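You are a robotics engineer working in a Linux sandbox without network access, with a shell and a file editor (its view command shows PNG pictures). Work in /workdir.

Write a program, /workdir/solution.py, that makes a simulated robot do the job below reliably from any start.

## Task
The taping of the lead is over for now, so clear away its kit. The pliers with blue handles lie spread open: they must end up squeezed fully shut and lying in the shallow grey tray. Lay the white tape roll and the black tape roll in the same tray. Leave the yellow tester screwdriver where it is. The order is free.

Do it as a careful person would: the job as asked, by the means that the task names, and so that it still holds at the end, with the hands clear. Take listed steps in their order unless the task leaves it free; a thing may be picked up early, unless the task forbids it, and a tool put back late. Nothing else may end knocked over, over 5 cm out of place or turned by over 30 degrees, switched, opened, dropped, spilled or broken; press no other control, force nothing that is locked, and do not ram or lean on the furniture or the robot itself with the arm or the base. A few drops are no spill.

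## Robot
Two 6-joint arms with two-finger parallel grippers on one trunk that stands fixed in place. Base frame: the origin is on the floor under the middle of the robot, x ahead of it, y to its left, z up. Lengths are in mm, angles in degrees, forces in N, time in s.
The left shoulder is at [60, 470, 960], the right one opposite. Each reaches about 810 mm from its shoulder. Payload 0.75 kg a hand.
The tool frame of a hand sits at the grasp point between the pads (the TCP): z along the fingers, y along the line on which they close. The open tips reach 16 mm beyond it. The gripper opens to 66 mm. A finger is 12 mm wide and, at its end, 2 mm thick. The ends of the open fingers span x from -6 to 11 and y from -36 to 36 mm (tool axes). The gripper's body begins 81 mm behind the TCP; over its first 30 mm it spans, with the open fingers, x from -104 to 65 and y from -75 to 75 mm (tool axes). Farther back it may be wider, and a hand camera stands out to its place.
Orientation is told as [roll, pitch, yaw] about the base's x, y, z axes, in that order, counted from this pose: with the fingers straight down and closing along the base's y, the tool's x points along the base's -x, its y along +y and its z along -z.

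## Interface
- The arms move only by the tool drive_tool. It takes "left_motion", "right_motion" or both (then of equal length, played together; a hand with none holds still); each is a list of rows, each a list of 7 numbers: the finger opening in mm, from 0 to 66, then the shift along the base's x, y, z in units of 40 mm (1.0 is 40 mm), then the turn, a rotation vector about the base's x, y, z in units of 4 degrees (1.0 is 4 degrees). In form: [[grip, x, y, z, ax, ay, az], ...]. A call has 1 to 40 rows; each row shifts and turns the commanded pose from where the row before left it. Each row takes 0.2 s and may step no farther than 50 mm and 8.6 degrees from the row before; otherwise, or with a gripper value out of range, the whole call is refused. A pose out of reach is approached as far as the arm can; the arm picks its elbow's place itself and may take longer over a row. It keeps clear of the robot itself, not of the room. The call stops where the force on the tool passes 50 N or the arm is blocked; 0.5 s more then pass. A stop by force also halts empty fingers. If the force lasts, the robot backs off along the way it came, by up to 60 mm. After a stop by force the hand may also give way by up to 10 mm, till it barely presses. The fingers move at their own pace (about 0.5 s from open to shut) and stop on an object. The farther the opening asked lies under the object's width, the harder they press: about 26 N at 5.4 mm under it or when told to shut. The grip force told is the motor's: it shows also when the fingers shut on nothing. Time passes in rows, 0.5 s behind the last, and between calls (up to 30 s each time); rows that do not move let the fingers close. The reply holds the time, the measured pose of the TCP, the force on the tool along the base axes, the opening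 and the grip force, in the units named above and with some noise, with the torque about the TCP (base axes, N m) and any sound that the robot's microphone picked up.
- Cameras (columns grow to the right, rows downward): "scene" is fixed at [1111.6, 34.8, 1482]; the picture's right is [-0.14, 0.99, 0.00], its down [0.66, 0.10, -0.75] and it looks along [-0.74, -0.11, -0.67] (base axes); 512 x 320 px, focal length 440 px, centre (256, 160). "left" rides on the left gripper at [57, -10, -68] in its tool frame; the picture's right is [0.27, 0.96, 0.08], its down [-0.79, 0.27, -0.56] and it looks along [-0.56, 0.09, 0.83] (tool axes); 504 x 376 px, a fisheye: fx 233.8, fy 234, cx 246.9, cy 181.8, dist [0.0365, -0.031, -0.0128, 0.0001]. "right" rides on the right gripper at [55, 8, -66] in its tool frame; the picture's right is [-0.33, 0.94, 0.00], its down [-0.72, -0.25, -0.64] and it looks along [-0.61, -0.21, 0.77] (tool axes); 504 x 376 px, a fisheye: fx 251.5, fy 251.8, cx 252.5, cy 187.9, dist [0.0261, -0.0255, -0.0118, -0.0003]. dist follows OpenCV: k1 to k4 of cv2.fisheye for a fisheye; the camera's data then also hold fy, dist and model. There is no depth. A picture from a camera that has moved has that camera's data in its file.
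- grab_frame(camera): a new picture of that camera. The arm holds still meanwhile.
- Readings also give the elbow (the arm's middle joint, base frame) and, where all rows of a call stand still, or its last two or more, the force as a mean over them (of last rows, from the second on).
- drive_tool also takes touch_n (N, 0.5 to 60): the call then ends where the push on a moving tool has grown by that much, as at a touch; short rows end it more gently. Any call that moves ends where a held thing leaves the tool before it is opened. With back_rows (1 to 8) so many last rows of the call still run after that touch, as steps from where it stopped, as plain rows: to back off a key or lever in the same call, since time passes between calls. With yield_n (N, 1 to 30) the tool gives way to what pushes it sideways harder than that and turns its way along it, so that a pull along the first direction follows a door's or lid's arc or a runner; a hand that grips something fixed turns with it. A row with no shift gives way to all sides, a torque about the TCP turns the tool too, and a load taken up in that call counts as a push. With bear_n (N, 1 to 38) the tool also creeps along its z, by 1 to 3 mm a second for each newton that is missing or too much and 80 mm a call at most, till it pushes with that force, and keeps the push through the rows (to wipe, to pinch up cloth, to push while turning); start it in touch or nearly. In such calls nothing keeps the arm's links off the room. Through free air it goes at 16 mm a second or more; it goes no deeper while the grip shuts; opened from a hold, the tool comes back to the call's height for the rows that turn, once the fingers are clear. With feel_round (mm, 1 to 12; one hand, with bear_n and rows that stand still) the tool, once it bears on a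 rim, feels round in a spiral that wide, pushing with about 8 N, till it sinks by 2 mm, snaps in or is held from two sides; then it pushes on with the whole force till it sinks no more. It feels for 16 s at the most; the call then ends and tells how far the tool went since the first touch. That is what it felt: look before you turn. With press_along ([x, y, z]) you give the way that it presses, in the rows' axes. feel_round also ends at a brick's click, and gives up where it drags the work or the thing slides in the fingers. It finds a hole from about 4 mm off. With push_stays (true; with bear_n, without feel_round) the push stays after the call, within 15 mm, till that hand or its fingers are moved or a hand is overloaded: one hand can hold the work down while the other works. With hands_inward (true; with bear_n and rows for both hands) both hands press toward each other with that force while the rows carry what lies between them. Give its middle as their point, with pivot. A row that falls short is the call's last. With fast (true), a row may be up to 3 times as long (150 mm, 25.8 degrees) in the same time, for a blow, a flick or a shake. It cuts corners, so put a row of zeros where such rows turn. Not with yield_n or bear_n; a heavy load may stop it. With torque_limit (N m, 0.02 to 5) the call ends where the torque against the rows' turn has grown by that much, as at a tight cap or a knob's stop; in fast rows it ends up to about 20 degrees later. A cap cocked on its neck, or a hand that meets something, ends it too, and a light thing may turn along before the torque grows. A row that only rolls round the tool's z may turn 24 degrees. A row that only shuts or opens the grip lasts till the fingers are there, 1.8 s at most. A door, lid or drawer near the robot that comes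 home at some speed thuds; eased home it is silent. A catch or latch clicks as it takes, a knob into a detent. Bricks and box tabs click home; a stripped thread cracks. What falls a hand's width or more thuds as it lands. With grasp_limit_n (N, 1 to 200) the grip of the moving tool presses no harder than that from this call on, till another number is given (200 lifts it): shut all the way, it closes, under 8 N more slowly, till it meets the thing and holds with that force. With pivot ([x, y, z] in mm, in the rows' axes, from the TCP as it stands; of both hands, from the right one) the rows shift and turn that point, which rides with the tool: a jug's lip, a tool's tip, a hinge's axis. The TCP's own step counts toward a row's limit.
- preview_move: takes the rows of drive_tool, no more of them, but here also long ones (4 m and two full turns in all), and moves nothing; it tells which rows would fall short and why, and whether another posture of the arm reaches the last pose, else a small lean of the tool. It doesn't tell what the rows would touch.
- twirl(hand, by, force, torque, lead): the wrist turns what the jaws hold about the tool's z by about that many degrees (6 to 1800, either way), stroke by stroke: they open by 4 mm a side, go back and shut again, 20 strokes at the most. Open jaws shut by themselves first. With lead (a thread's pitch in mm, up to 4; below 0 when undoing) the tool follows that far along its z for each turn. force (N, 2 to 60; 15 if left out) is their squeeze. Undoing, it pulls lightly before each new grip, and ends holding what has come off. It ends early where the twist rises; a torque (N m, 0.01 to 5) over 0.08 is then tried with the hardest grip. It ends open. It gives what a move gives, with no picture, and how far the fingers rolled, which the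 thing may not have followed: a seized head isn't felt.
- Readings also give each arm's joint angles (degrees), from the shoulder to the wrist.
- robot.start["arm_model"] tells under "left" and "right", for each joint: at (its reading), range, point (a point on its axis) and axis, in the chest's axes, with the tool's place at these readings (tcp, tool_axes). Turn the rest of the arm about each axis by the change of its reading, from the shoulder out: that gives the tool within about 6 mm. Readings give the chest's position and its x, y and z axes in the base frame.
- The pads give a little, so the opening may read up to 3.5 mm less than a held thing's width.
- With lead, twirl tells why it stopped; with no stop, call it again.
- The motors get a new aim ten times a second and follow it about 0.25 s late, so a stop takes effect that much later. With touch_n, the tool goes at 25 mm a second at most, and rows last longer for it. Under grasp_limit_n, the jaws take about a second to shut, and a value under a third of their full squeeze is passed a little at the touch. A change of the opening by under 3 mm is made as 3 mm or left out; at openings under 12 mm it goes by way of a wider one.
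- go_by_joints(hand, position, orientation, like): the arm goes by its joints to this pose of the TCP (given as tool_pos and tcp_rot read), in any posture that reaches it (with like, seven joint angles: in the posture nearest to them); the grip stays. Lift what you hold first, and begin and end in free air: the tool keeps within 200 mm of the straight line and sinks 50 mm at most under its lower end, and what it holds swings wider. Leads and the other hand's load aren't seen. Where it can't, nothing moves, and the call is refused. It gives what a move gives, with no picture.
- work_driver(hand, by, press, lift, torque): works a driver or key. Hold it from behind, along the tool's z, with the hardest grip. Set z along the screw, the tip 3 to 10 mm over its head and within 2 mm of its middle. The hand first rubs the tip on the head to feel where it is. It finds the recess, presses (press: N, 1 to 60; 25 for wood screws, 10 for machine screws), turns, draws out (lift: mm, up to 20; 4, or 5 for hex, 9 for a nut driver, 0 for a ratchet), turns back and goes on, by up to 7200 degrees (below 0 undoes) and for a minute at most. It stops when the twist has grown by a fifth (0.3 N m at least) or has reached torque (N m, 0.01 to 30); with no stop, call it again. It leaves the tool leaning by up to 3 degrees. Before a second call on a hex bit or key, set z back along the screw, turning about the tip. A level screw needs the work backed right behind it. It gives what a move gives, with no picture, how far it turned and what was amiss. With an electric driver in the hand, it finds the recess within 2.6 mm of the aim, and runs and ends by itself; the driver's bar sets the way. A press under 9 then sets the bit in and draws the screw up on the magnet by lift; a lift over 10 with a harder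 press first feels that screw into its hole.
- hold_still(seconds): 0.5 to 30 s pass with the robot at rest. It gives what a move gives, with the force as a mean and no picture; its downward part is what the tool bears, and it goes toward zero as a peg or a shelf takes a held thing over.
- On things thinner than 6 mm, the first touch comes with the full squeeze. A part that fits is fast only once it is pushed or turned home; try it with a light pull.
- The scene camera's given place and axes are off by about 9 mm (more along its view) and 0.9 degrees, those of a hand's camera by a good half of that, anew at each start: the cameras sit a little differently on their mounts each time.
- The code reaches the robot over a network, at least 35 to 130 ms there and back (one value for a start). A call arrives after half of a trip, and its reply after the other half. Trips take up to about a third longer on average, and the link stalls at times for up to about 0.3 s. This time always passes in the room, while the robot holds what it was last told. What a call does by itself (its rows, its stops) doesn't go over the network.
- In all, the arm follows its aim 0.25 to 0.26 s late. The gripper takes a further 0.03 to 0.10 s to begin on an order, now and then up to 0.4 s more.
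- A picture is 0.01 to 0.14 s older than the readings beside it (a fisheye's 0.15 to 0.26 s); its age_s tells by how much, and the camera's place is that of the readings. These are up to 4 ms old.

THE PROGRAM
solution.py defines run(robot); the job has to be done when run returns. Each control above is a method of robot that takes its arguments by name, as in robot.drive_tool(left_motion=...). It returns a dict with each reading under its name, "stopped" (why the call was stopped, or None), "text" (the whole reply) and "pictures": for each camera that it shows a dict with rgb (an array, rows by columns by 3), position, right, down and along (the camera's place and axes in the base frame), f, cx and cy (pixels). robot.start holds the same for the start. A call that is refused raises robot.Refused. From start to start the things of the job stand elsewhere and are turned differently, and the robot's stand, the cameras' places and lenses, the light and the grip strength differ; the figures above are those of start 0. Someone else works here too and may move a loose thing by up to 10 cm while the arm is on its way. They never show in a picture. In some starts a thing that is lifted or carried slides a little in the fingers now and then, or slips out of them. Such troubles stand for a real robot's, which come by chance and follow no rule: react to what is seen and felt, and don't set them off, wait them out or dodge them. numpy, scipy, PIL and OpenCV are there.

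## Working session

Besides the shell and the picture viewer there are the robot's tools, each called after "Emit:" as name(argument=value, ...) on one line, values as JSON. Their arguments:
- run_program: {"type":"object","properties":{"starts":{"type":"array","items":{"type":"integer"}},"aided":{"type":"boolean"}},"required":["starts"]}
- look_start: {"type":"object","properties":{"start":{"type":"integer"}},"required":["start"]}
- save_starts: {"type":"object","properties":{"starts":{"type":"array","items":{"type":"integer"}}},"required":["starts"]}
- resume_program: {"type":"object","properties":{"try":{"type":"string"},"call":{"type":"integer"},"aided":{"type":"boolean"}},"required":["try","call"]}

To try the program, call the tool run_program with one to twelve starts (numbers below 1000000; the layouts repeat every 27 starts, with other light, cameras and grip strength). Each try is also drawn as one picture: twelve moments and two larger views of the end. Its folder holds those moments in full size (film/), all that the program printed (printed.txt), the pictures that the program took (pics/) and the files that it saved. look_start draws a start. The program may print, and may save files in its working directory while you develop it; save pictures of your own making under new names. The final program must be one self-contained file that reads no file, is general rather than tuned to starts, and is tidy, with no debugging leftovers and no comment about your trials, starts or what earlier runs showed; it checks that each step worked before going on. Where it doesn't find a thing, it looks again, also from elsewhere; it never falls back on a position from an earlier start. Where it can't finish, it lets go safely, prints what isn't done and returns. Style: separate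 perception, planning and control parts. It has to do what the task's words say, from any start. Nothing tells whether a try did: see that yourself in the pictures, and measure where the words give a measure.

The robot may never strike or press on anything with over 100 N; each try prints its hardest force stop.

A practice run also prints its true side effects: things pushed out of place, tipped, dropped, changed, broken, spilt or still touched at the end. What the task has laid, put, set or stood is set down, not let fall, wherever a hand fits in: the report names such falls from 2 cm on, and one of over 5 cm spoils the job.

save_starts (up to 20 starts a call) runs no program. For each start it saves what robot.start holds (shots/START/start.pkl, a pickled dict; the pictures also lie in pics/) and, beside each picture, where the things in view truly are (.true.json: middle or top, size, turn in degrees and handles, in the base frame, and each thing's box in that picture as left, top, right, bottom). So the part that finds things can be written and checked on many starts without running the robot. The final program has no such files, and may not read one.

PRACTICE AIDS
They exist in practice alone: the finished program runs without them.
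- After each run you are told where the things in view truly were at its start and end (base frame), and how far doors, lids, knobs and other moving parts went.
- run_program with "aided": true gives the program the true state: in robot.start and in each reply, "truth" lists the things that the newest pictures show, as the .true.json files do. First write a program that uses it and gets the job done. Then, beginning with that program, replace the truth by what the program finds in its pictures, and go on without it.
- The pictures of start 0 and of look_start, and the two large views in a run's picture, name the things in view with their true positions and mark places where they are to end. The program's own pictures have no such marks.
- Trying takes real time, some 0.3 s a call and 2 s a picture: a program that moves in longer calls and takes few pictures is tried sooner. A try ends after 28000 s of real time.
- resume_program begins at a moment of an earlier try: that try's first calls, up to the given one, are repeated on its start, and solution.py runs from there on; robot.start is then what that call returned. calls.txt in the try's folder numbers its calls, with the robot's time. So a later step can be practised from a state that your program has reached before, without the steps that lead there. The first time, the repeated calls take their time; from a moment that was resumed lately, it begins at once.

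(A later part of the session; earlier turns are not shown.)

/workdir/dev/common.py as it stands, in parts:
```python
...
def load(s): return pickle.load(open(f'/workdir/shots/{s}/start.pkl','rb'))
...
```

View /workdir/runs/034_start699010/film.png

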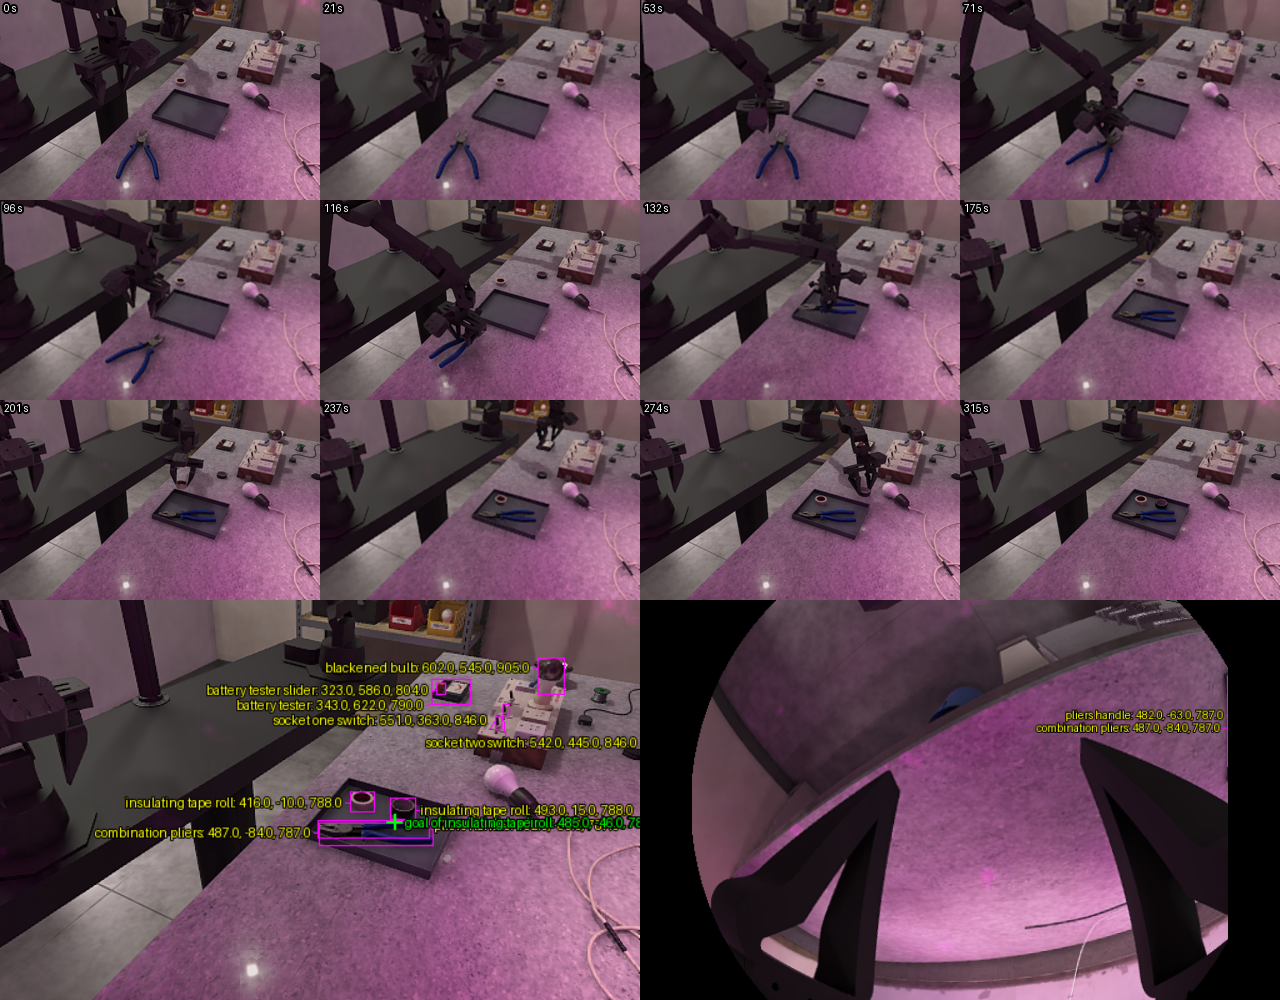

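View /workdir/runs/034_start273005/film.png

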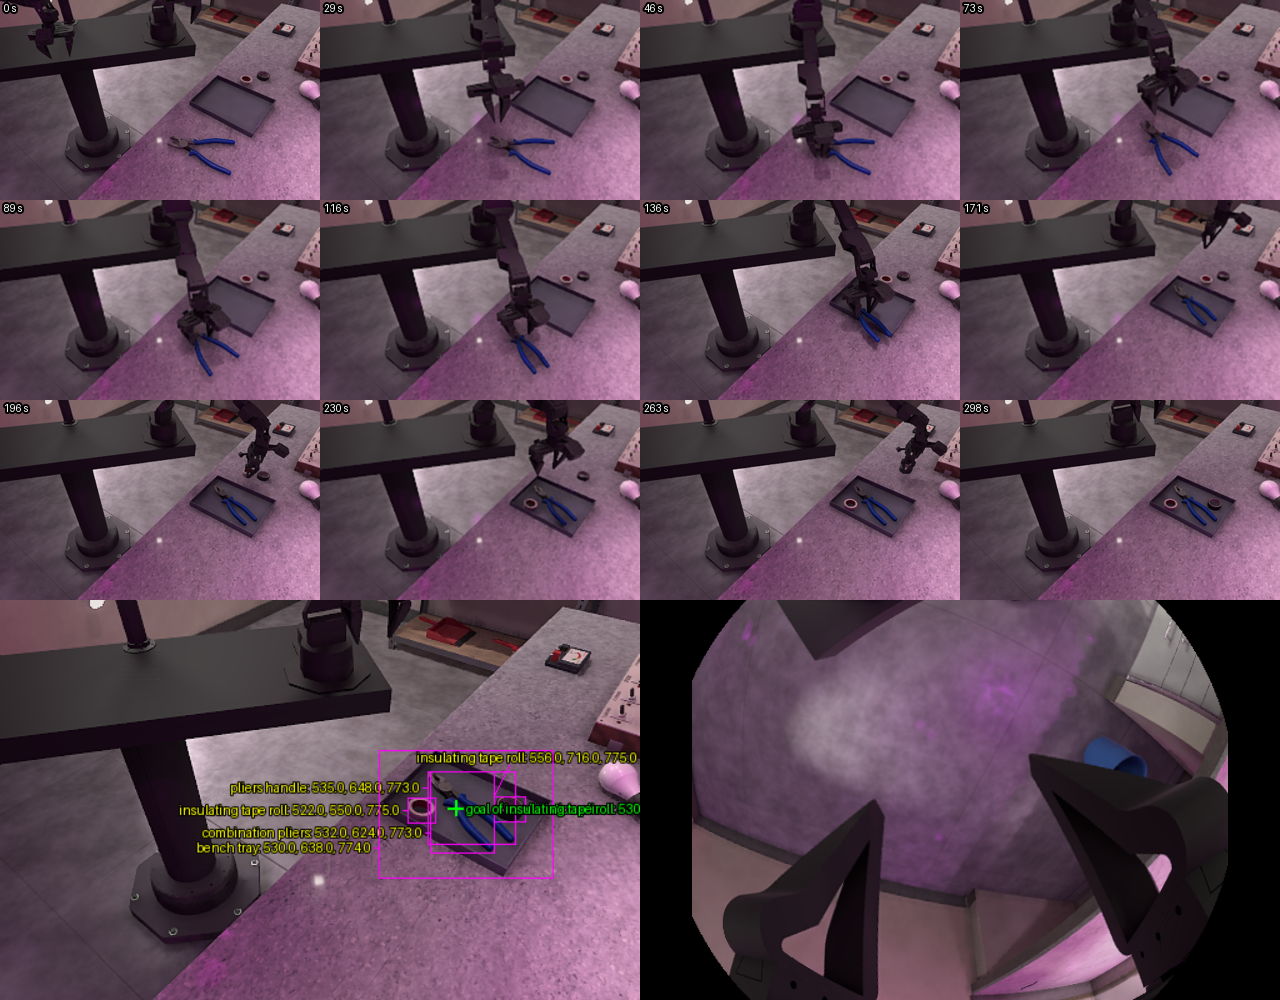

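Emit:
run_program(starts=[152024,221012,290025,359013,428026,497013,566000,635006,704021,773016,842022,911005], aided=false)

```text
start 152024: the program ran to its end; ended at 237 s after 175 calls; force stops 0; side effects: none; picture: runs/035_start152024/film.png
truly, at the start (base frame, mm): pliers handle middle [568.0, -240.0, 779.0], turned to 25.0 degrees (shut 0.0, open 32.0); combination pliers middle [536.0, -277.0, 779.0], turned -46.0 degrees; bench tray top [504.0, -15.0, 775.0], turned -98.0 degrees; insulating tape roll middle [370.0, 169.0, 780.0], turned 6.0 degrees; insulating tape roll middle [586.0, 282.0, 780.0], turned -34.0 degrees; bench tray middle [504.0, -15.0, 783.0], turned -98.0 degrees
truly, at the end (base frame, mm): pliers handle middle [497.0, -34.0, 782.0], turned to 0.0 degrees (shut 0.0, open 32.0); combination pliers middle [496.0, -58.0, 782.0], turned 17.0 degrees; bench tray top [504.0, -15.0, 775.0], turned -98.0 degrees; insulating tape roll middle [431.0, 8.0, 784.0], turned 153.0 degrees; insulating tape roll middle [493.0, 39.0, 784.0], turned -106.0 degrees; socket one switch middle [671.0, 405.0, 840.0], turned to -22.0 degrees (shut -22.0, open 22.0)
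truly, parts that move: pliers handle turns from 0 (shut) to 32 (open) degrees: 25 at the start, -0 to 25 on the way, 0 at the end; battery tester slider slides from 0 (shut) to 13 (open) mm: -0 at the start, -0 to -0 on the way, -0 at the end; second parts chest drawer slides from 0 (shut) to 480 (open) mm: 0 at the start, 0 to 0 on the way, 0 at the end; third parts chest drawer slides from 0 (shut) to 480 (open) mm: 0 at the start, 0 to 0 on the way, 0 at the end; socket one switch turns from -22 (shut) to 22 (open) degrees: -22 at the start, -22 to -22 on the way, -22 at the end; socket two switch turns from -22 (shut) to 22 (open) degrees: -22 at the start, -22 to -22 on the way, -22 at the end; bulb holder switch turns from -22 (shut) to 22 (open) degrees: -22 at the start, -22 to -22 on the way, -22 at the end; main breaker turns from -32 (shut) to 32 (open) degrees: 32 at the start, 32 to 32 on the way, 32 at the end
The shut pliers and both rolls lie in the tray.

start 221012: the program ran to its end; ended at 244 s after 183 calls; force stops 0; side effects: none; picture: runs/035_start221012/film.png
truly, at the start (base frame, mm): pliers handle middle [372.0, -304.0, 707.0], turned to 25.0 degrees (shut 0.0, open 32.0); combination pliers middle [333.0, -281.0, 707.0], turned -124.0 degrees; bench tray top [363.0, -15.0, 703.0], turned 97.0 degrees; insulating tape roll middle [347.0, 244.0, 708.0], turned -160.0 degrees; insulating tape roll middle [448.0, 148.0, 708.0], turned 26.0 degrees; bench tray middle [363.0, -15.0, 710.0], turned 97.0 degrees; light bulb middle [586.0, 211.0, 725.0], turned -117.0 degrees; hand lamp holder middle [635.0, 180.0, 719.0], turned -117.0 degrees; socket one switch middle [504.0, 388.0, 762.0], turned to -22.0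 degrees (shut -22.0, open 22.0); hand lamp lead middle [781.0, 44.0, 704.0]
truly, at the end (base frame, mm): pliers handle middle [358.0, -42.0, 710.0], turned to 0.0 degrees (shut 0.0, open 32.0); combination pliers middle [373.0, -26.0, 710.0], turned 157.0 degrees; bench tray top [365.0, -16.0, 703.0], turned 97.0 degrees; insulating tape roll middle [372.0, 38.0, 711.0], turned 112.0 degrees; insulating tape roll middle [435.0, 29.0, 711.0], turned 57.0 degrees; battery tester slider middle [280.0, 614.0, 724.0], slid to 0.0 (shut 0.0, open 12.0); bulb holder switch middle [487.0, 561.0, 762.0], turned to -22.0 degrees (shut -22.0, open 22.0); blackened bulb middle [557.0, 568.0, 820.0], turned -84.0 degrees; socket two switch middle [496.0, 469.0, 762.0], turned to -22.0 degrees (shut -22.0, open 22.0); battery tester middle [300.0, 649.0, 712.0], turned -84.0 degrees; socket one switch middle [504.0, 388.0, 762.0], turned to -22.0 degrees (shut -22.0, open 22.0)
truly, parts that move: pliers handle turns from 0 (shut) to 32 (open) degrees: 25 at the start, -0 to 25 on the way, 0 at the end; socket one switch turns from -22 (shut) to 22 (open) degrees: -22 at the start, -22 to -22 on the way, -22 at the end; battery tester slider slides from 0 (shut) to 12 (open) mm: 0 at the start, 0 to 0 on the way, 0 at the end; bulb holder switch turns from -22 (shut) to 22 (open) degrees: -22 at the start, -22 to -22 on the way, -22 at the end; socket two switch turns from -22 (shut) to 22 (open) degrees: -22 at the start, -22 to -22 on the way, -22 at the end; main breaker turns from -32 (shut) to 32 (open) degrees: 32 at the start, 32 to 32 on the way, 32 at the end
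The shut pliers and both rolls lie in the tray.

start 290025: the program ran to its end; ended at 262 s after 194 calls; force stops 0; side effects: none; picture: runs/035_start290025/film.png
truly, at the start (base frame, mm): pliers handle middle [437.0, -413.0, 760.0], turned to 25.0 degrees (shut 0.0, open 32.0); combination pliers middle [452.0, -460.0, 760.0], turned 14.0 degrees; bench tray top [391.0, -96.0, 756.0], turned 77.0 degrees; insulating tape roll middle [297.0, 178.0, 761.0], turned -23.0 degrees; insulating tape roll middle [374.0, 152.0, 761.0], turned -16.0 degrees; bench tray middle [391.0, -96.0, 764.0], turned 77.0 degrees; light bulb middle [630.0, 54.0, 781.0], turned -127.0 degrees; socket one switch middle [575.0, 258.0, 819.0], turned to -22.0 degrees (shut -22.0, open 22.0)
truly, at the end (base frame, mm): pliers handle middle [388.0, -110.0, 763.0], turned to 0.0 degrees (shut 0.0, open 32.0); combination pliers middle [384.0, -133.0, 763.0], turned 11.0 degrees; bench tray top [392.0, -96.0, 756.0], turned 77.0 degrees; insulating tape roll middle [328.0, -39.0, 765.0], turned -87.0 degrees; insulating tape roll middle [414.0, -52.0, 765.0], turned -16.0 degrees; battery tester slider middle [374.0, 541.0, 778.0], slid to 0.0 (shut 0.0, open 13.0); battery tester middle [402.0, 575.0, 765.0], turned -94.0 degrees; blackened bulb middle [664.0, 442.0, 882.0], turned -94.0 degrees
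truly, parts that move: pliers handle turns from 0 (shut) to 32 (open) degrees: 25 at the start, -0 to 25 on the way, 0 at the end; socket one switch turns from -22 (shut) to 22 (open) degrees: -22 at the start, -22 to -22 on the way, -22 at the end; battery tester slider slides from 0 (shut) to 13 (open) mm: 0 at the start, 0 to 0 on the way, 0 at the end; bulb holder switch turns from -22 (shut) to 22 (open) degrees: -22 at the start, -22 to -22 on the way, -22 at the end; main breaker turns from -32 (shut) to 32 (open) degrees: 32 at the start, 32 to 32 on the way, 32 at the end; socket two switch turns from -22 (shut) to 22 (open) degrees: -22 at the start, -22 to -22 on the way, -22 at the end
The shut pliers and both rolls lie in the tray.

start 359013: the program ran to its end; ended at 326 s after 222 calls; force stops 0; side effects: none; picture: runs/035_start359013/film.png
truly, at the start (base frame, mm): pliers handle middle [617.0, -232.0, 857.0], turned to 25.0 degrees (shut 0.0, open 32.0); combination pliers middle [651.0, -269.0, 857.0], turned 38.0 degrees; bench tray top [441.0, -47.0, 853.0], turned 98.0 degrees; insulating tape roll middle [310.0, 254.0, 859.0], turned 96.0 degrees; insulating tape roll middle [493.0, 172.0, 859.0], turned -31.0 degrees; bench tray middle [441.0, -47.0, 861.0], turned 98.0 degrees
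truly, at the end (base frame, mm): pliers handle middle [446.0, -74.0, 860.0], turned to 0.0 degrees (shut 0.0, open 32.0); combination pliers middle [450.0, -98.0, 861.0], turned 28.0 degrees; bench tray top [445.0, -47.0, 853.0], turned 98.0 degrees; insulating tape roll middle [373.0, -2.0, 862.0], turned 170.0 degrees; insulating tape roll middle [456.0, 11.0, 862.0], turned 72.0 degrees; battery tester slider middle [338.0, 653.0, 879.0], slid to 0.0 (shut 0.0, open 14.0); battery tester middle [360.0, 692.0, 864.0], turned -85.0 degrees; socket two switch middle [577.0, 490.0, 925.0], turned to -22.0 degrees (shut -22.0, open 22.0); bulb holder switch middle [567.0, 592.0, 925.0], turned to -22.0 degrees (shut -22.0, open 22.0); socket one switch middle [585.0, 399.0, 925.0], turned to -22.0 degrees (shut -22.0, open 22.0); blackened bulb middle [646.0, 600.0, 990.0], turned -85.0 degrees
truly, parts that move: pliers handle turns from 0 (shut) to 32 (open) degrees: 25 at the start, -0 to 25 on the way, 0 at the end; battery tester slider slides from 0 (shut) to 14 (open) mm: 0 at the start, 0 to 0 on the way, 0 at the end; socket two switch turns from -22 (shut) to 22 (open) degrees: -22 at the start, -22 to -22 on the way, -22 at the end; bulb holder switch turns from -22 (shut) to 22 (open) degrees: -22 at the start, -22 to -22 on the way, -22 at the end; socket one switch turns from -22 (shut) to 22 (open) degrees: -22 at the start, -22 to -22 on the way, -22 at the end; second parts chest drawer slides from 0 (shut) to 490 (open) mm: 0 at the start, 0 to 0 on the way, 0 at the end; main breaker turns from -32 (shut) to 32 (open) degrees: 32 at the start, 32 to 32 on the way, 32 at the end
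The shut pliers and both rolls lie in the tray.

start 428026: the program ran to its end; ended at 241 s after 178 calls; force stops 0; side effects: none; picture: runs/035_start428026/film.png
truly, at the start (base frame, mm): pliers handle middle [240.0, -389.0, 757.0], turned to 25.0 degrees (shut 0.0, open 32.0); combination pliers middle [288.0, -381.0, 757.0], turned 96.0 degrees; bench tray top [434.0, -158.0, 753.0], turned -107.0 degrees; insulating tape roll middle [324.0, 19.0, 758.0], turned 74.0 degrees; insulating tape roll middle [424.0, 151.0, 758.0], turned 95.0 degrees; bench tray middle [434.0, -158.0, 761.0], turned -107.0 degrees; light bulb middle [592.0, 58.0, 777.0], turned -129.0 degrees; hand lamp holder middle [637.0, 14.0, 770.0], turned -129.0 degrees; socket one switch middle [546.0, 261.0, 815.0], turned to -22.0 degrees (shut -22.0, open 22.0)
truly, at the end (base frame, mm): pliers handle middle [426.0, -148.0, 760.0], turned to 0.0 degrees (shut 0.0, open 32.0); combination pliers middle [427.0, -172.0, 760.0], turned 23.0 degrees; bench tray top [437.0, -161.0, 752.0], turned -106.0 degrees; insulating tape roll middle [465.0, -225.0, 761.0], turned 73.0 degrees; insulating tape roll middle [398.0, -105.0, 761.0], turned 3.0 degrees; socket one switch middle [546.0, 261.0, 815.0], turned to -22.0 degrees (shut -22.0, open 22.0)
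truly, parts that move: pliers handle turns from 0 (shut) to 32 (open) degrees: 25 at the start, -0 to 25 on the way, 0 at the end; socket one switch turns from -22 (shut) to 22 (open) degrees: -22 at the start, -22 to -22 on the way, -22 at the end; battery tester slider slides from 0 (shut) to 13 (open) mm: 0 at the start, 0 to 0 on the way, 0 at the end; bulb holder switch turns from -22 (shut) to 22 (open) degrees: -22 at the start, -22 to -22 on the way, -22 at the end; main breaker turns from -32 (shut) to 32 (open) degrees: 32 at the start, 32 to 32 on the way, 32 at the end; socket two switch turns from -22 (shut) to 22 (open) degrees: -22 at the start, -22 to -22 on the way, -22 at the end
The shut pliers and both rolls lie in the tray.

start 497013: the program ran to its end; ended at 237 s after 174 calls; force stops 0; side effects: none; picture: runs/035_start497013/film.png
truly, at the start (base frame, mm): pliers handle middle [524.0, -236.0, 703.0], turned to 25.0 degrees (shut 0.0, open 32.0); combination pliers middle [486.0, -257.0, 703.0], turned -66.0 degrees; bench tray top [343.0, -42.0, 699.0], turned -95.0 degrees; insulating tape roll middle [291.0, 133.0, 704.0], turned -116.0 degrees; insulating tape roll middle [287.0, 218.0, 704.0], turned 169.0 degrees; light bulb middle [541.0, 166.0, 721.0], turned -122.0 degrees; bench tray middle [343.0, -42.0, 706.0], turned -95.0 degrees; hand lamp holder middle [586.0, 132.0, 714.0], turned -122.0 degrees; socket one switch middle [475.0, 344.0, 758.0], turned to -22.0 degrees (shut -22.0, open 22.0); socket two switch middle [473.0, 424.0, 758.0], turned to -22.0 degrees (shut -22.0, open 22.0); hand lamp lead middle [718.0, -12.0, 700.0]; blackened bulb middle [540.0, 515.0, 815.0], turned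 -89.0 degrees; bulb holder switch middle [471.0, 514.0, 758.0], turned to -22.0 degrees (shut -22.0, open 22.0)
truly, at the end (base frame, mm): pliers handle middle [334.0, -35.0, 705.0], turned to 0.0 degrees (shut 0.0, open 32.0); combination pliers middle [337.0, -56.0, 706.0], turned 29.0 degrees; bench tray top [346.0, -41.0, 699.0], turned -95.0 degrees; insulating tape roll middle [295.0, 9.0, 707.0], turned -140.0 degrees; insulating tape roll middle [393.0, -95.0, 707.0], turned -106.0 degrees; socket one switch middle [475.0, 344.0, 758.0], turned to -22.0 degrees (shut -22.0, open 22.0)
truly, parts that move: pliers handle turns from 0 (shut) to 32 (open) degrees: 25 at the start, -0 to 25 on the way, 0 at the end; socket one switch turns from -22 (shut) to 22 (open) degrees: -22 at the start, -22 to -22 on the way, -22 at the end; socket two switch turns from -22 (shut) to 22 (open) degrees: -22 at the start, -22 to -22 on the way, -22 at the end; bulb holder switch turns from -22 (shut) to 22 (open) degrees: -22 at the start, -22 to -22 on the way, -22 at the end; battery tester slider slides from 0 (shut) to 12 (open) mm: 0 at the start, 0 to 0 on the way, 0 at the end; main breaker turns from -32 (shut) to 32 (open) degrees: 32 at the start, 32 to 32 on the way, 32 at the end; bare copper core turns from 0 (shut) to 360 (open) degrees: 0 at the start, 0 to 0 on the way, 0 at the end
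The shut pliers and both rolls lie in the tray.

start 566000: the program ran to its end; ended at 254 s after 183 calls; force stops 0; side effects: none; picture: runs/035_start566000/film.png
truly, at the start (base frame, mm): pliers handle middle [359.0, -325.0, 722.0], turned to 25.0 degrees (shut 0.0, open 32.0); combination pliers middle [312.0, -334.0, 722.0], turned -84.0 degrees; bench tray top [460.0, -114.0, 717.0], turned -81.0 degrees; insulating tape roll middle [345.0, 170.0, 723.0], turned 147.0 degrees; insulating tape roll middle [444.0, 198.0, 723.0], turned -5.0 degrees; bench tray middle [460.0, -114.0, 726.0], turned -81.0 degrees; light bulb middle [638.0, 78.0, 742.0], turned -130.0 degrees; socket one switch middle [595.0, 280.0, 778.0], turned to -22.0 degrees (shut -22.0, open 22.0); hand lamp holder middle [682.0, 34.0, 734.0], turned -130.0 degrees
truly, at the end (base frame, mm): pliers handle middle [463.0, -135.0, 725.0], turned to 0.0 degrees (shut 0.0, open 32.0); combination pliers middle [466.0, -158.0, 725.0], turned 28.0 degrees; bench tray top [461.0, -114.0, 717.0], turned -81.0 degrees; insulating tape roll middle [467.0, -69.0, 726.0], turned -137.0 degrees; insulating tape roll middle [398.0, -81.0, 726.0], turned 23.0 degrees
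truly, parts that move: pliers handle turns from 0 (shut) to 32 (open) degrees: 25 at the start, -0 to 25 on the way, 0 at the end; socket one switch turns from -22 (shut) to 22 (open) degrees: -22 at the start, -22 to -22 on the way, -22 at the end; battery tester slider slides from 0 (shut) to 13 (open) mm: 0 at the start, 0 to 0 on the way, 0 at the end; bulb holder switch turns from -22 (shut) to 22 (open) degrees: -22 at the start, -22 to -22 on the way, -22 at the end; socket two switch turns from -22 (shut) to 22 (open) degrees: -22 at the start, -22 to -22 on the way, -22 at the end; main breaker turns from -32 (shut) to 32 (open) degrees: 32 at the start, 32 to 32 on the way, 32 at the end
The shut pliers and both rolls lie in the tray.

start 635006: the program ran to its end; ended at 276 s after 210 calls; force stops 0; side effects: none; picture: runs/035_start635006/film.png
truly, at the start (base frame, mm): pliers handle middle [509.0, -286.0, 721.0], turned to 25.0 degrees (shut 0.0, open 32.0); combination pliers middle [510.0, -331.0, 721.0], turned -2.0 degrees; bench tray top [413.0, -157.0, 717.0], turned -100.0 degrees; insulating tape roll middle [276.0, 8.0, 722.0], turned 61.0 degrees; insulating tape roll middle [450.0, 166.0, 722.0], turned -4.0 degrees; bench tray middle [413.0, -157.0, 725.0], turned -100.0 degrees; light bulb middle [591.0, 56.0, 740.0], turned -126.0 degrees; socket one switch middle [537.0, 241.0, 777.0], turned to -22.0 degrees (shut -22.0, open 22.0); hand lamp holder middle [634.0, 18.0, 733.0], turned -126.0 degrees; socket two switch middle [540.0, 322.0, 777.0], turned to -22.0 degrees (shut -22.0, open 22.0)
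truly, at the end (base frame, mm): pliers handle middle [406.0, -145.0, 724.0], turned to 0.0 degrees (shut 0.0, open 32.0); combination pliers middle [408.0, -167.0, 724.0], turned 25.0 degrees; bench tray top [413.0, -157.0, 717.0], turned -100.0 degrees; insulating tape roll middle [436.0, -210.0, 725.0], turned 166.0 degrees; insulating tape roll middle [372.0, -111.0, 725.0], turned -122.0 degrees; battery tester slider middle [350.0, 496.0, 739.0], slid to -0.0 (shut 0.0, open 12.0); battery tester middle [375.0, 527.0, 726.0], turned -93.0 degrees; bulb holder switch middle [545.0, 414.0, 777.0], turned to -22.0 degrees (shut -22.0, open 22.0); blackened bulb middle [615.0, 410.0, 835.0], turned -93.0 degrees; socket two switch middle [540.0, 322.0, 777.0], turned to -22.0 degrees (shut -22.0, open 22.0); socket one switch middle [537.0, 241.0, 777.0], turned to -22.0 degrees (shut -22.0, open 22.0)
truly, parts that move: pliers handle turns from 0 (shut) to 32 (open) degrees: 25 at the start, -0 to 25 on the way, 0 at the end; socket one switch turns from -22 (shut) to 22 (open) degrees: -22 at the start, -22 to -22 on the way, -22 at the end; socket two switch turns from -22 (shut) to 22 (open) degrees: -22 at the start, -22 to -22 on the way, -22 at the end; battery tester slider slides from 0 (shut) to 12 (open) mm: -0 at the start, -0 to -0 on the way, -0 at the end; bulb holder switch turns from -22 (shut) to 22 (open) degrees: -22 at the start, -22 to -22 on the way, -22 at the end; main breaker turns from -32 (shut) to 32 (open) degrees: 32 at the start, 32 to 32 on the way, 32 at the end
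The shut pliers and both rolls lie in the tray.

start 704021: the program ran to its end; ended at 270 s after 194 calls; force stops 0; side effects: none; picture: runs/035_start704021/film.png
truly, at the start (base frame, mm): pliers handle middle [355.0, -293.0, 774.0], turned to 25.0 degrees (shut 0.0, open 32.0); combination pliers middle [310.0, -314.0, 774.0], turned -70.0 degrees; bench tray top [536.0, -34.0, 769.0], turned 82.0 degrees; insulating tape roll middle [325.0, 106.0, 775.0], turned -66.0 degrees; insulating tape roll middle [408.0, 268.0, 775.0], turned -135.0 degrees; bench tray middle [536.0, -34.0, 778.0], turned 82.0 degrees; light bulb middle [702.0, 162.0, 795.0], turned -129.0 degrees; hand lamp holder middle [748.0, 118.0, 787.0], turned -129.0 degrees; socket one switch middle [652.0, 369.0, 835.0], turned to -22.0 degrees (shut -22.0, open 22.0)
truly, at the end (base frame, mm): pliers handle middle [529.0, -54.0, 777.0], turned to 0.0 degrees (shut 0.0, open 32.0); combination pliers middle [527.0, -78.0, 777.0], turned 17.0 degrees; bench tray top [535.0, -37.0, 769.0], turned 83.0 degrees; insulating tape roll middle [516.0, -3.0, 778.0], turned 67.0 degrees; insulating tape roll middle [460.0, -13.0, 778.0], turned -95.0 degrees; socket one switch middle [652.0, 369.0, 835.0], turned to -22.0 degrees (shut -22.0, open 22.0)
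truly, parts that move: pliers handle turns from 0 (shut) to 32 (open) degrees: 25 at the start, -0 to 25 on the way, 0 at the end; socket one switch turns from -22 (shut) to 22 (open) degrees: -22 at the start, -22 to -22 on the way, -22 at the end; battery tester slider slides from 0 (shut) to 13 (open) mm: -0 at the start, -0 to -0 on the way, -0 at the end; socket two switch turns from -22 (shut) to 22 (open) degrees: -22 at the start, -22 to -22 on the way, -22 at the end; bulb holder switch turns from -22 (shut) to 22 (open) degrees: -22 at the start, -22 to -22 on the way, -22 at the end; second parts chest drawer slides from 0 (shut) to 485 (open) mm: 0 at the start, 0 to 0 on the way, 0 at the end; third parts chest drawer slides from 0 (shut) to 485 (open) mm: 0 at the start, 0 to 0 on the way, 0 at the end
The shut pliers and both rolls lie in the tray.

start 773016: the program ran to its end; ended at 236 s after 182 calls; force stops 0; side effects: none; picture: runs/035_start773016/film.png
truly, at the start (base frame, mm): pliers handle middle [409.0, -848.0, 770.0], turned to 25.0 degrees (shut 0.0, open 32.0); combination pliers middle [388.0, -892.0, 771.0], turned -30.0 degrees; bench tray top [574.0, -644.0, 766.0], turned -129.0 degrees; insulating tape roll middle [705.0, -381.0, 772.0], turned -94.0 degrees; insulating tape roll middle [767.0, -465.0, 772.0], turned -64.0 degrees; bench tray middle [574.0, -644.0, 774.0], turned -129.0 degrees
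truly, at the end (base frame, mm): pliers handle middle [606.0, -619.0, 773.0], turned to 0.0 degrees (shut 0.0, open 32.0); combination pliers middle [582.0, -622.0, 774.0], turned -65.0 degrees; bench tray top [573.0, -645.0, 766.0], turned -129.0 degrees; insulating tape roll middle [512.0, -611.0, 775.0], turned -168.0 degrees; insulating tape roll middle [536.0, -666.0, 775.0], turned 1.0 degrees; bench tray middle [573.0, -645.0, 774.0], turned -129.0 degrees
truly, parts that move: pliers handle turns from 0 (shut) to 32 (open) degrees: 25 at the start, -0 to 25 on the way, 0 at the end; top parts chest drawer slides from 0 (shut) to 479 (open) mm: 0 at the start, 0 to 0 on the way, 0 at the end; second parts chest drawer slides from 0 (shut) to 479 (open) mm: 0 at the start, 0 to 0 on the way, 0 at the end; socket one switch turns from -22 (shut) to 22 (open) degrees: -22 at the start, -22 to -22 on the way, -22 at the end; socket two switch turns from -22 (shut) to 22 (open) degrees: -22 at the start, -22 to -22 on the way, -22 at the end; bulb holder switch turns from -22 (shut) to 22 (open) degrees: -22 at the start, -22 to -22 on the way, -22 at the end; battery tester slider slides from 0 (shut) to 13 (open) mm: 0 at the start, 0 to 0 on the way, 0 at the end; top tool chest drawer slides from 0 (shut) to 479 (open) mm: 0 at the start, 0 to 0 on the way, 0 at the end
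The shut pliers and both rolls lie in the tray.

start 842022: the program ran to its end; ended at 226 s after 170 calls; force stops 0; side effects: none; picture: runs/035_start842022/film.png
truly, at the start (base frame, mm): pliers handle middle [602.0, -244.0, 791.0], turned to 25.0 degrees (shut 0.0, open 32.0); combination pliers middle [565.0, -278.0, 791.0], turned -51.0 degrees; bench tray top [527.0, 1.0, 787.0], turned -86.0 degrees; insulating tape roll middle [440.0, 181.0, 792.0], turned 19.0 degrees; insulating tape roll middle [465.0, 289.0, 792.0], turned -108.0 degrees; bench tray middle [527.0, 1.0, 795.0], turned -86.0 degrees
truly, at the end (base frame, mm): pliers handle middle [531.0, -14.0, 794.0], turned to 0.0 degrees (shut 0.0, open 32.0); combination pliers middle [535.0, -38.0, 795.0], turned 29.0 degrees; bench tray top [527.0, 1.0, 787.0], turned -86.0 degrees; insulating tape roll middle [448.0, 39.0, 796.0], turned 73.0 degrees; insulating tape roll middle [525.0, 48.0, 796.0], turned -82.0 degrees; battery tester slider middle [389.0, 706.0, 810.0], slid to 0.0 (shut 0.0, open 13.0); battery tester middle [410.0, 745.0, 797.0], turned -83.0 degrees; socket two switch middle [629.0, 549.0, 853.0], turned to -22.0 degrees (shut -22.0, open 22.0); socket one switch middle [640.0, 459.0, 853.0], turned to -22.0 degrees (shut -22.0, open 22.0)
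truly, parts that move: pliers handle turns from 0 (shut) to 32 (open) degrees: 25 at the start, -0 to 25 on the way, 0 at the end; battery tester slider slides from 0 (shut) to 13 (open) mm: 0 at the start, 0 to 0 on the way, 0 at the end; socket two switch turns from -22 (shut) to 22 (open) degrees: -22 at the start, -22 to -22 on the way, -22 at the end; socket one switch turns from -22 (shut) to 22 (open) degrees: -22 at the start, -22 to -22 on the way, -22 at the end; top parts chest drawer slides from 0 (shut) to 487 (open) mm: 0 at the start, 0 to 0 on the way, 0 at the end; second parts chest drawer slides from 0 (shut) to 487 (open) mm: 0 at the start, 0 to 0 on the way, 0 at the end; bulb holder switch turns from -22 (shut) to 22 (open) degrees: -22 at the start, -22 to -22 on the way, -22 at the end
The shut pliers and both rolls lie in the tray.

start 911005: the program ran to its end; ended at 238 s after 172 calls; force stops 0; side effects: none; picture: runs/035_start911005/film.png
truly, at the start (base frame, mm): pliers handle middle [294.0, -334.0, 828.0], turned to 25.0 degrees (shut 0.0, open 32.0); combination pliers middle [322.0, -295.0, 828.0], turned 139.0 degrees; bench tray top [418.0, -67.0, 824.0], turned -87.0 degrees; insulating tape roll middle [447.0, 163.0, 829.0], turned 9.0 degrees; insulating tape roll middle [440.0, 296.0, 829.0], turned -55.0 degrees; bench tray middle [418.0, -67.0, 832.0], turned -87.0 degrees; light bulb middle [645.0, 143.0, 848.0], turned -126.0 degrees; socket one switch middle [587.0, 342.0, 893.0], turned to -22.0 degrees (shut -22.0, open 22.0)
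truly, at the end (base frame, mm): pliers handle middle [423.0, -78.0, 831.0], turned to 0.0 degrees (shut 0.0, open 32.0); combination pliers middle [427.0, -101.0, 831.0], turned 28.0 degrees; bench tray top [421.0, -66.0, 824.0], turned -88.0 degrees; insulating tape roll middle [355.0, -19.0, 832.0], turned -9.0 degrees; insulating tape roll middle [436.0, -15.0, 832.0], turned -98.0 degrees; socket one switch middle [587.0, 342.0, 893.0], turned to -22.0 degrees (shut -22.0, open 22.0)
truly, parts that move: pliers handle turns from 0 (shut) to 32 (open) degrees: 25 at the start, -0 to 25 on the way, 0 at the end; socket one switch turns from -22 (shut) to 22 (open) degrees: -22 at the start, -22 to -22 on the way, -22 at the end; battery tester slider slides from 0 (shut) to 13 (open) mm: 0 at the start, 0 to 0 on the way, 0 at the end; bulb holder switch turns from -22 (shut) to 22 (open) degrees: -22 at the start, -22 to -22 on the way, -22 at the end; main breaker turns from -32 (shut) to 32 (open) degrees: 32 at the start, 32 to 32 on the way, 32 at the end; socket two switch turns from -22 (shut) to 22 (open) degrees: -22 at the start, -22 to -22 on the way, -22 at the end
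The shut pliers and both rolls lie in the tray.
```

```bash
cd /workdir && md5sum solution.py runs/034_start131020/solution.py runs/035_start911005/solution.py && python - <<'E'
import cv2,glob,json,numpy as np
T={131020:(382,77,700),202017:(504,-145,858),273005:(530,638,765),344022:(551,563,763),415018:(341,-61,688),486002:(434,36,814),557014:(430,-70,820),628025:(408,39,835),699010:(485,-46,780),770022:(381,119,853),841006:(461,-100,768),912018:(410,-35,784),
152024:(504,-15,775),221012:(365,-16,703),290025:(392,-96,756),359013:(445,-47,853),428026:(437,-161,752),497013:(346,-41,699),566000:(461,-114,717),635006:(413,-157,717),704021:(535,-37,769),773016:(573,-645,766),842022:(527,1,787),911005:(421,-66,824)}
ims=[]
for s,p in T.items():
    f=sorted(glob.glob(f'runs/03[45]_start{s}/pics/*_scene.png'))[-1];c=json.load(open(f[:-3]+'json'));im=cv2.imread(f)
    d=np.array(p)-c['position'];z=d@c['along'];u=c['cx']+c['f']*(d@c['right'])/z;v=c['cy']+c['f']*(d@c['down'])/z
    k=240/(c['f']*340/z)
    o=cv2.warpAffine(im,np.array([[k,0,120-k*u],[0,k,110-k*v]]),(240,220),flags=cv2.INTER_CUBIC)
    o=(255*(o/255.)**0.65).astype(np.uint8);cv2.putText(o,str(s),(4,16),0,0.5,(255,255,255),1);ims.append(o)
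print(cv2.imwrite('out/ends.png',np.vstack([np.hstack(ims[i:i+6]) for i in range(0,24,6)])))
E
```

```text
1608c6a82773be30f2441ae4fae9662b  solution.py
1608c6a82773be30f2441ae4fae9662b  runs/034_start131020/solution.py
1608c6a82773be30f2441ae4fae9662b  runs/035_start911005/solution.py
True
```

View /workdir/out/ends.png

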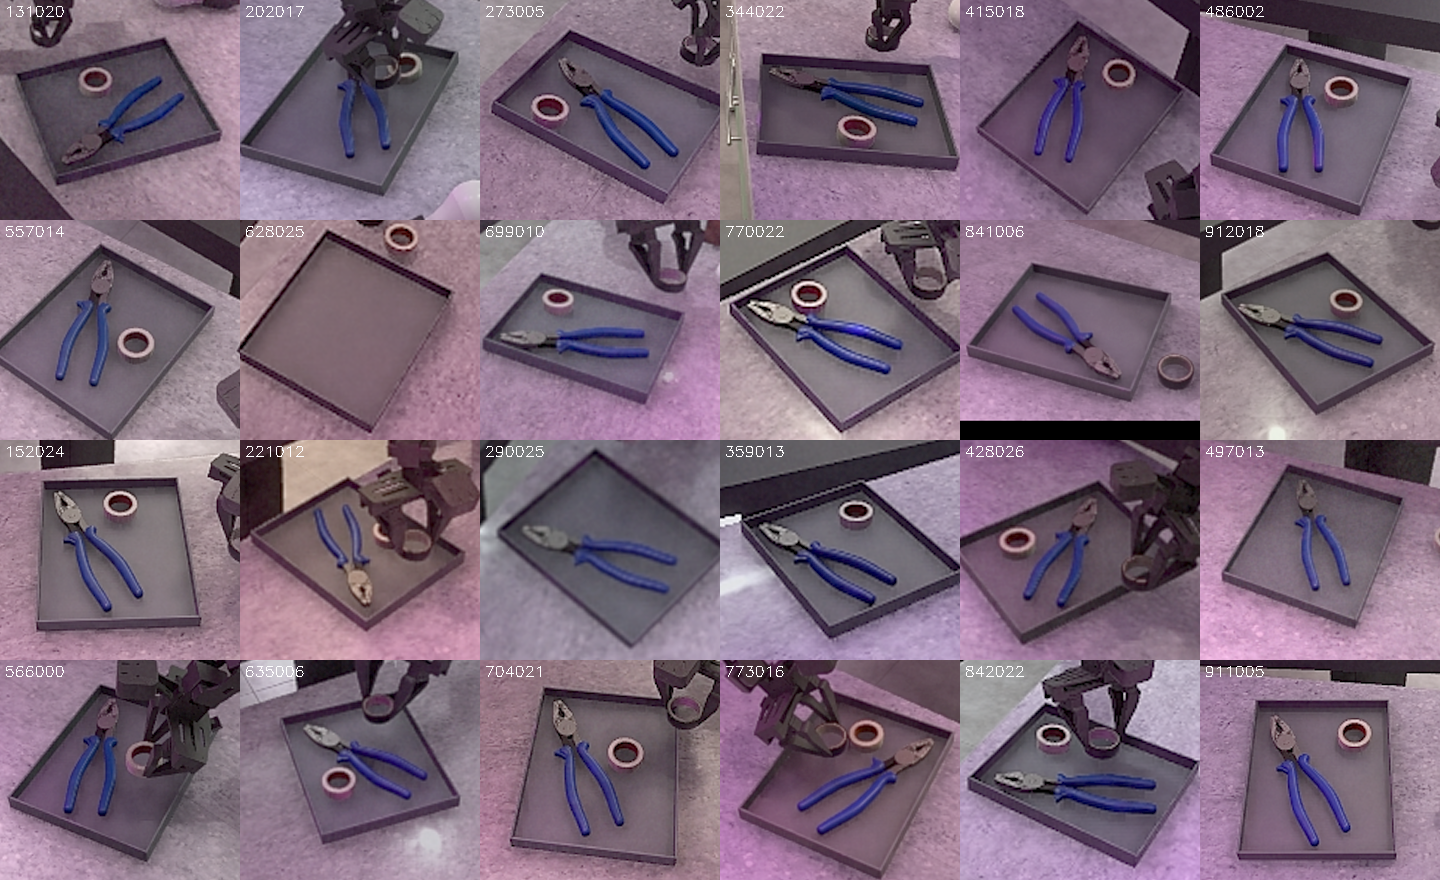

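```bash
cd /workdir && ls runs/035_start911005/film && python - <<'E'
import cv2,glob,json,re,numpy as np
T={131020:(382,77,700),202017:(504,-145,858),273005:(530,638,765),344022:(551,563,763),415018:(341,-61,688),486002:(434,36,814),557014:(430,-70,820),628025:(408,39,835),699010:(485,-46,780),770022:(381,119,853),841006:(461,-100,768),912018:(410,-35,784),
152024:(504,-15,775),221012:(365,-16,703),290025:(392,-96,756),359013:(445,-47,853),428026:(437,-161,752),497013:(346,-41,699),566000:(461,-114,717),635006:(413,-157,717),704021:(535,-37,769),773016:(573,-645,766),842022:(527,1,787),911005:(421,-66,824)}
ims=[]
for s,p in T.items():
    r=glob.glob(f'runs/03[45]_start{s}')[0];c=json.load(open(r+'/pics/000_scene.json'))
    fs=[f for f in sorted(glob.glob(r+'/film/*')) if re.match(r'\d',f.split('/')[-1])]
    im=cv2.imread(fs[-1]) if fs else cv2.imread(r+'/film.png')[400:600,960:]
    im=cv2.resize(im,(512,320),interpolation=cv2.INTER_CUBIC)
    d=np.array(p)-c['position'];z=d@c['along'];u=c['cx']+c['f']*(d@c['right'])/z;v=c['cy']+c['f']*(d@c['down'])/z
    k=240/(c['f']*340/z)
    o=cv2.warpAffine(im,np.array([[k,0,120-k*u],[0,k,110-k*v]]),(240,220),flags=cv2.INTER_CUBIC)
    o=(255*(o/255.)**0.65).astype(np.uint8);cv2.putText(o,str(s),(4,16),0,0.5,(255,255,255),1);ims.append(o)
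print(fs[-1:],cv2.imwrite('out/ends.png',np.vstack([np.hstack(ims[i:i+6]) for i in range(0,24,6)])))
E
```

```text
00_0s.png
01_21s.png
02_45s.png
03_61s.png
04_79s.png
05_99s.png
06_113s.png
07_130s.png
08_155s.png
09_186s.png
10_209s.png
11_238s.png
['runs/035_start911005/film/11_238s.png'] True
```

View /workdir/out/ends.png

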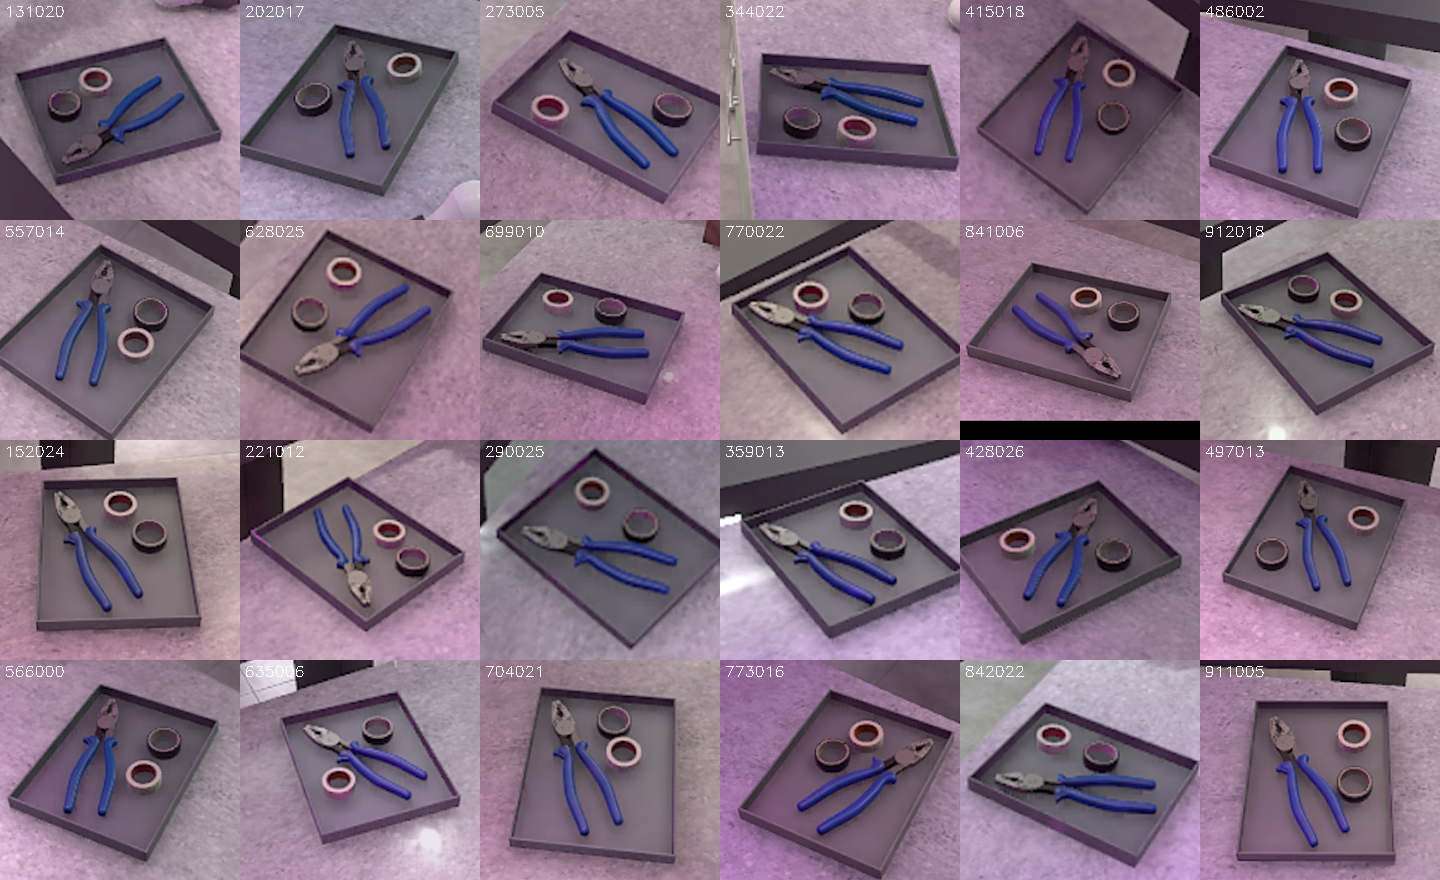

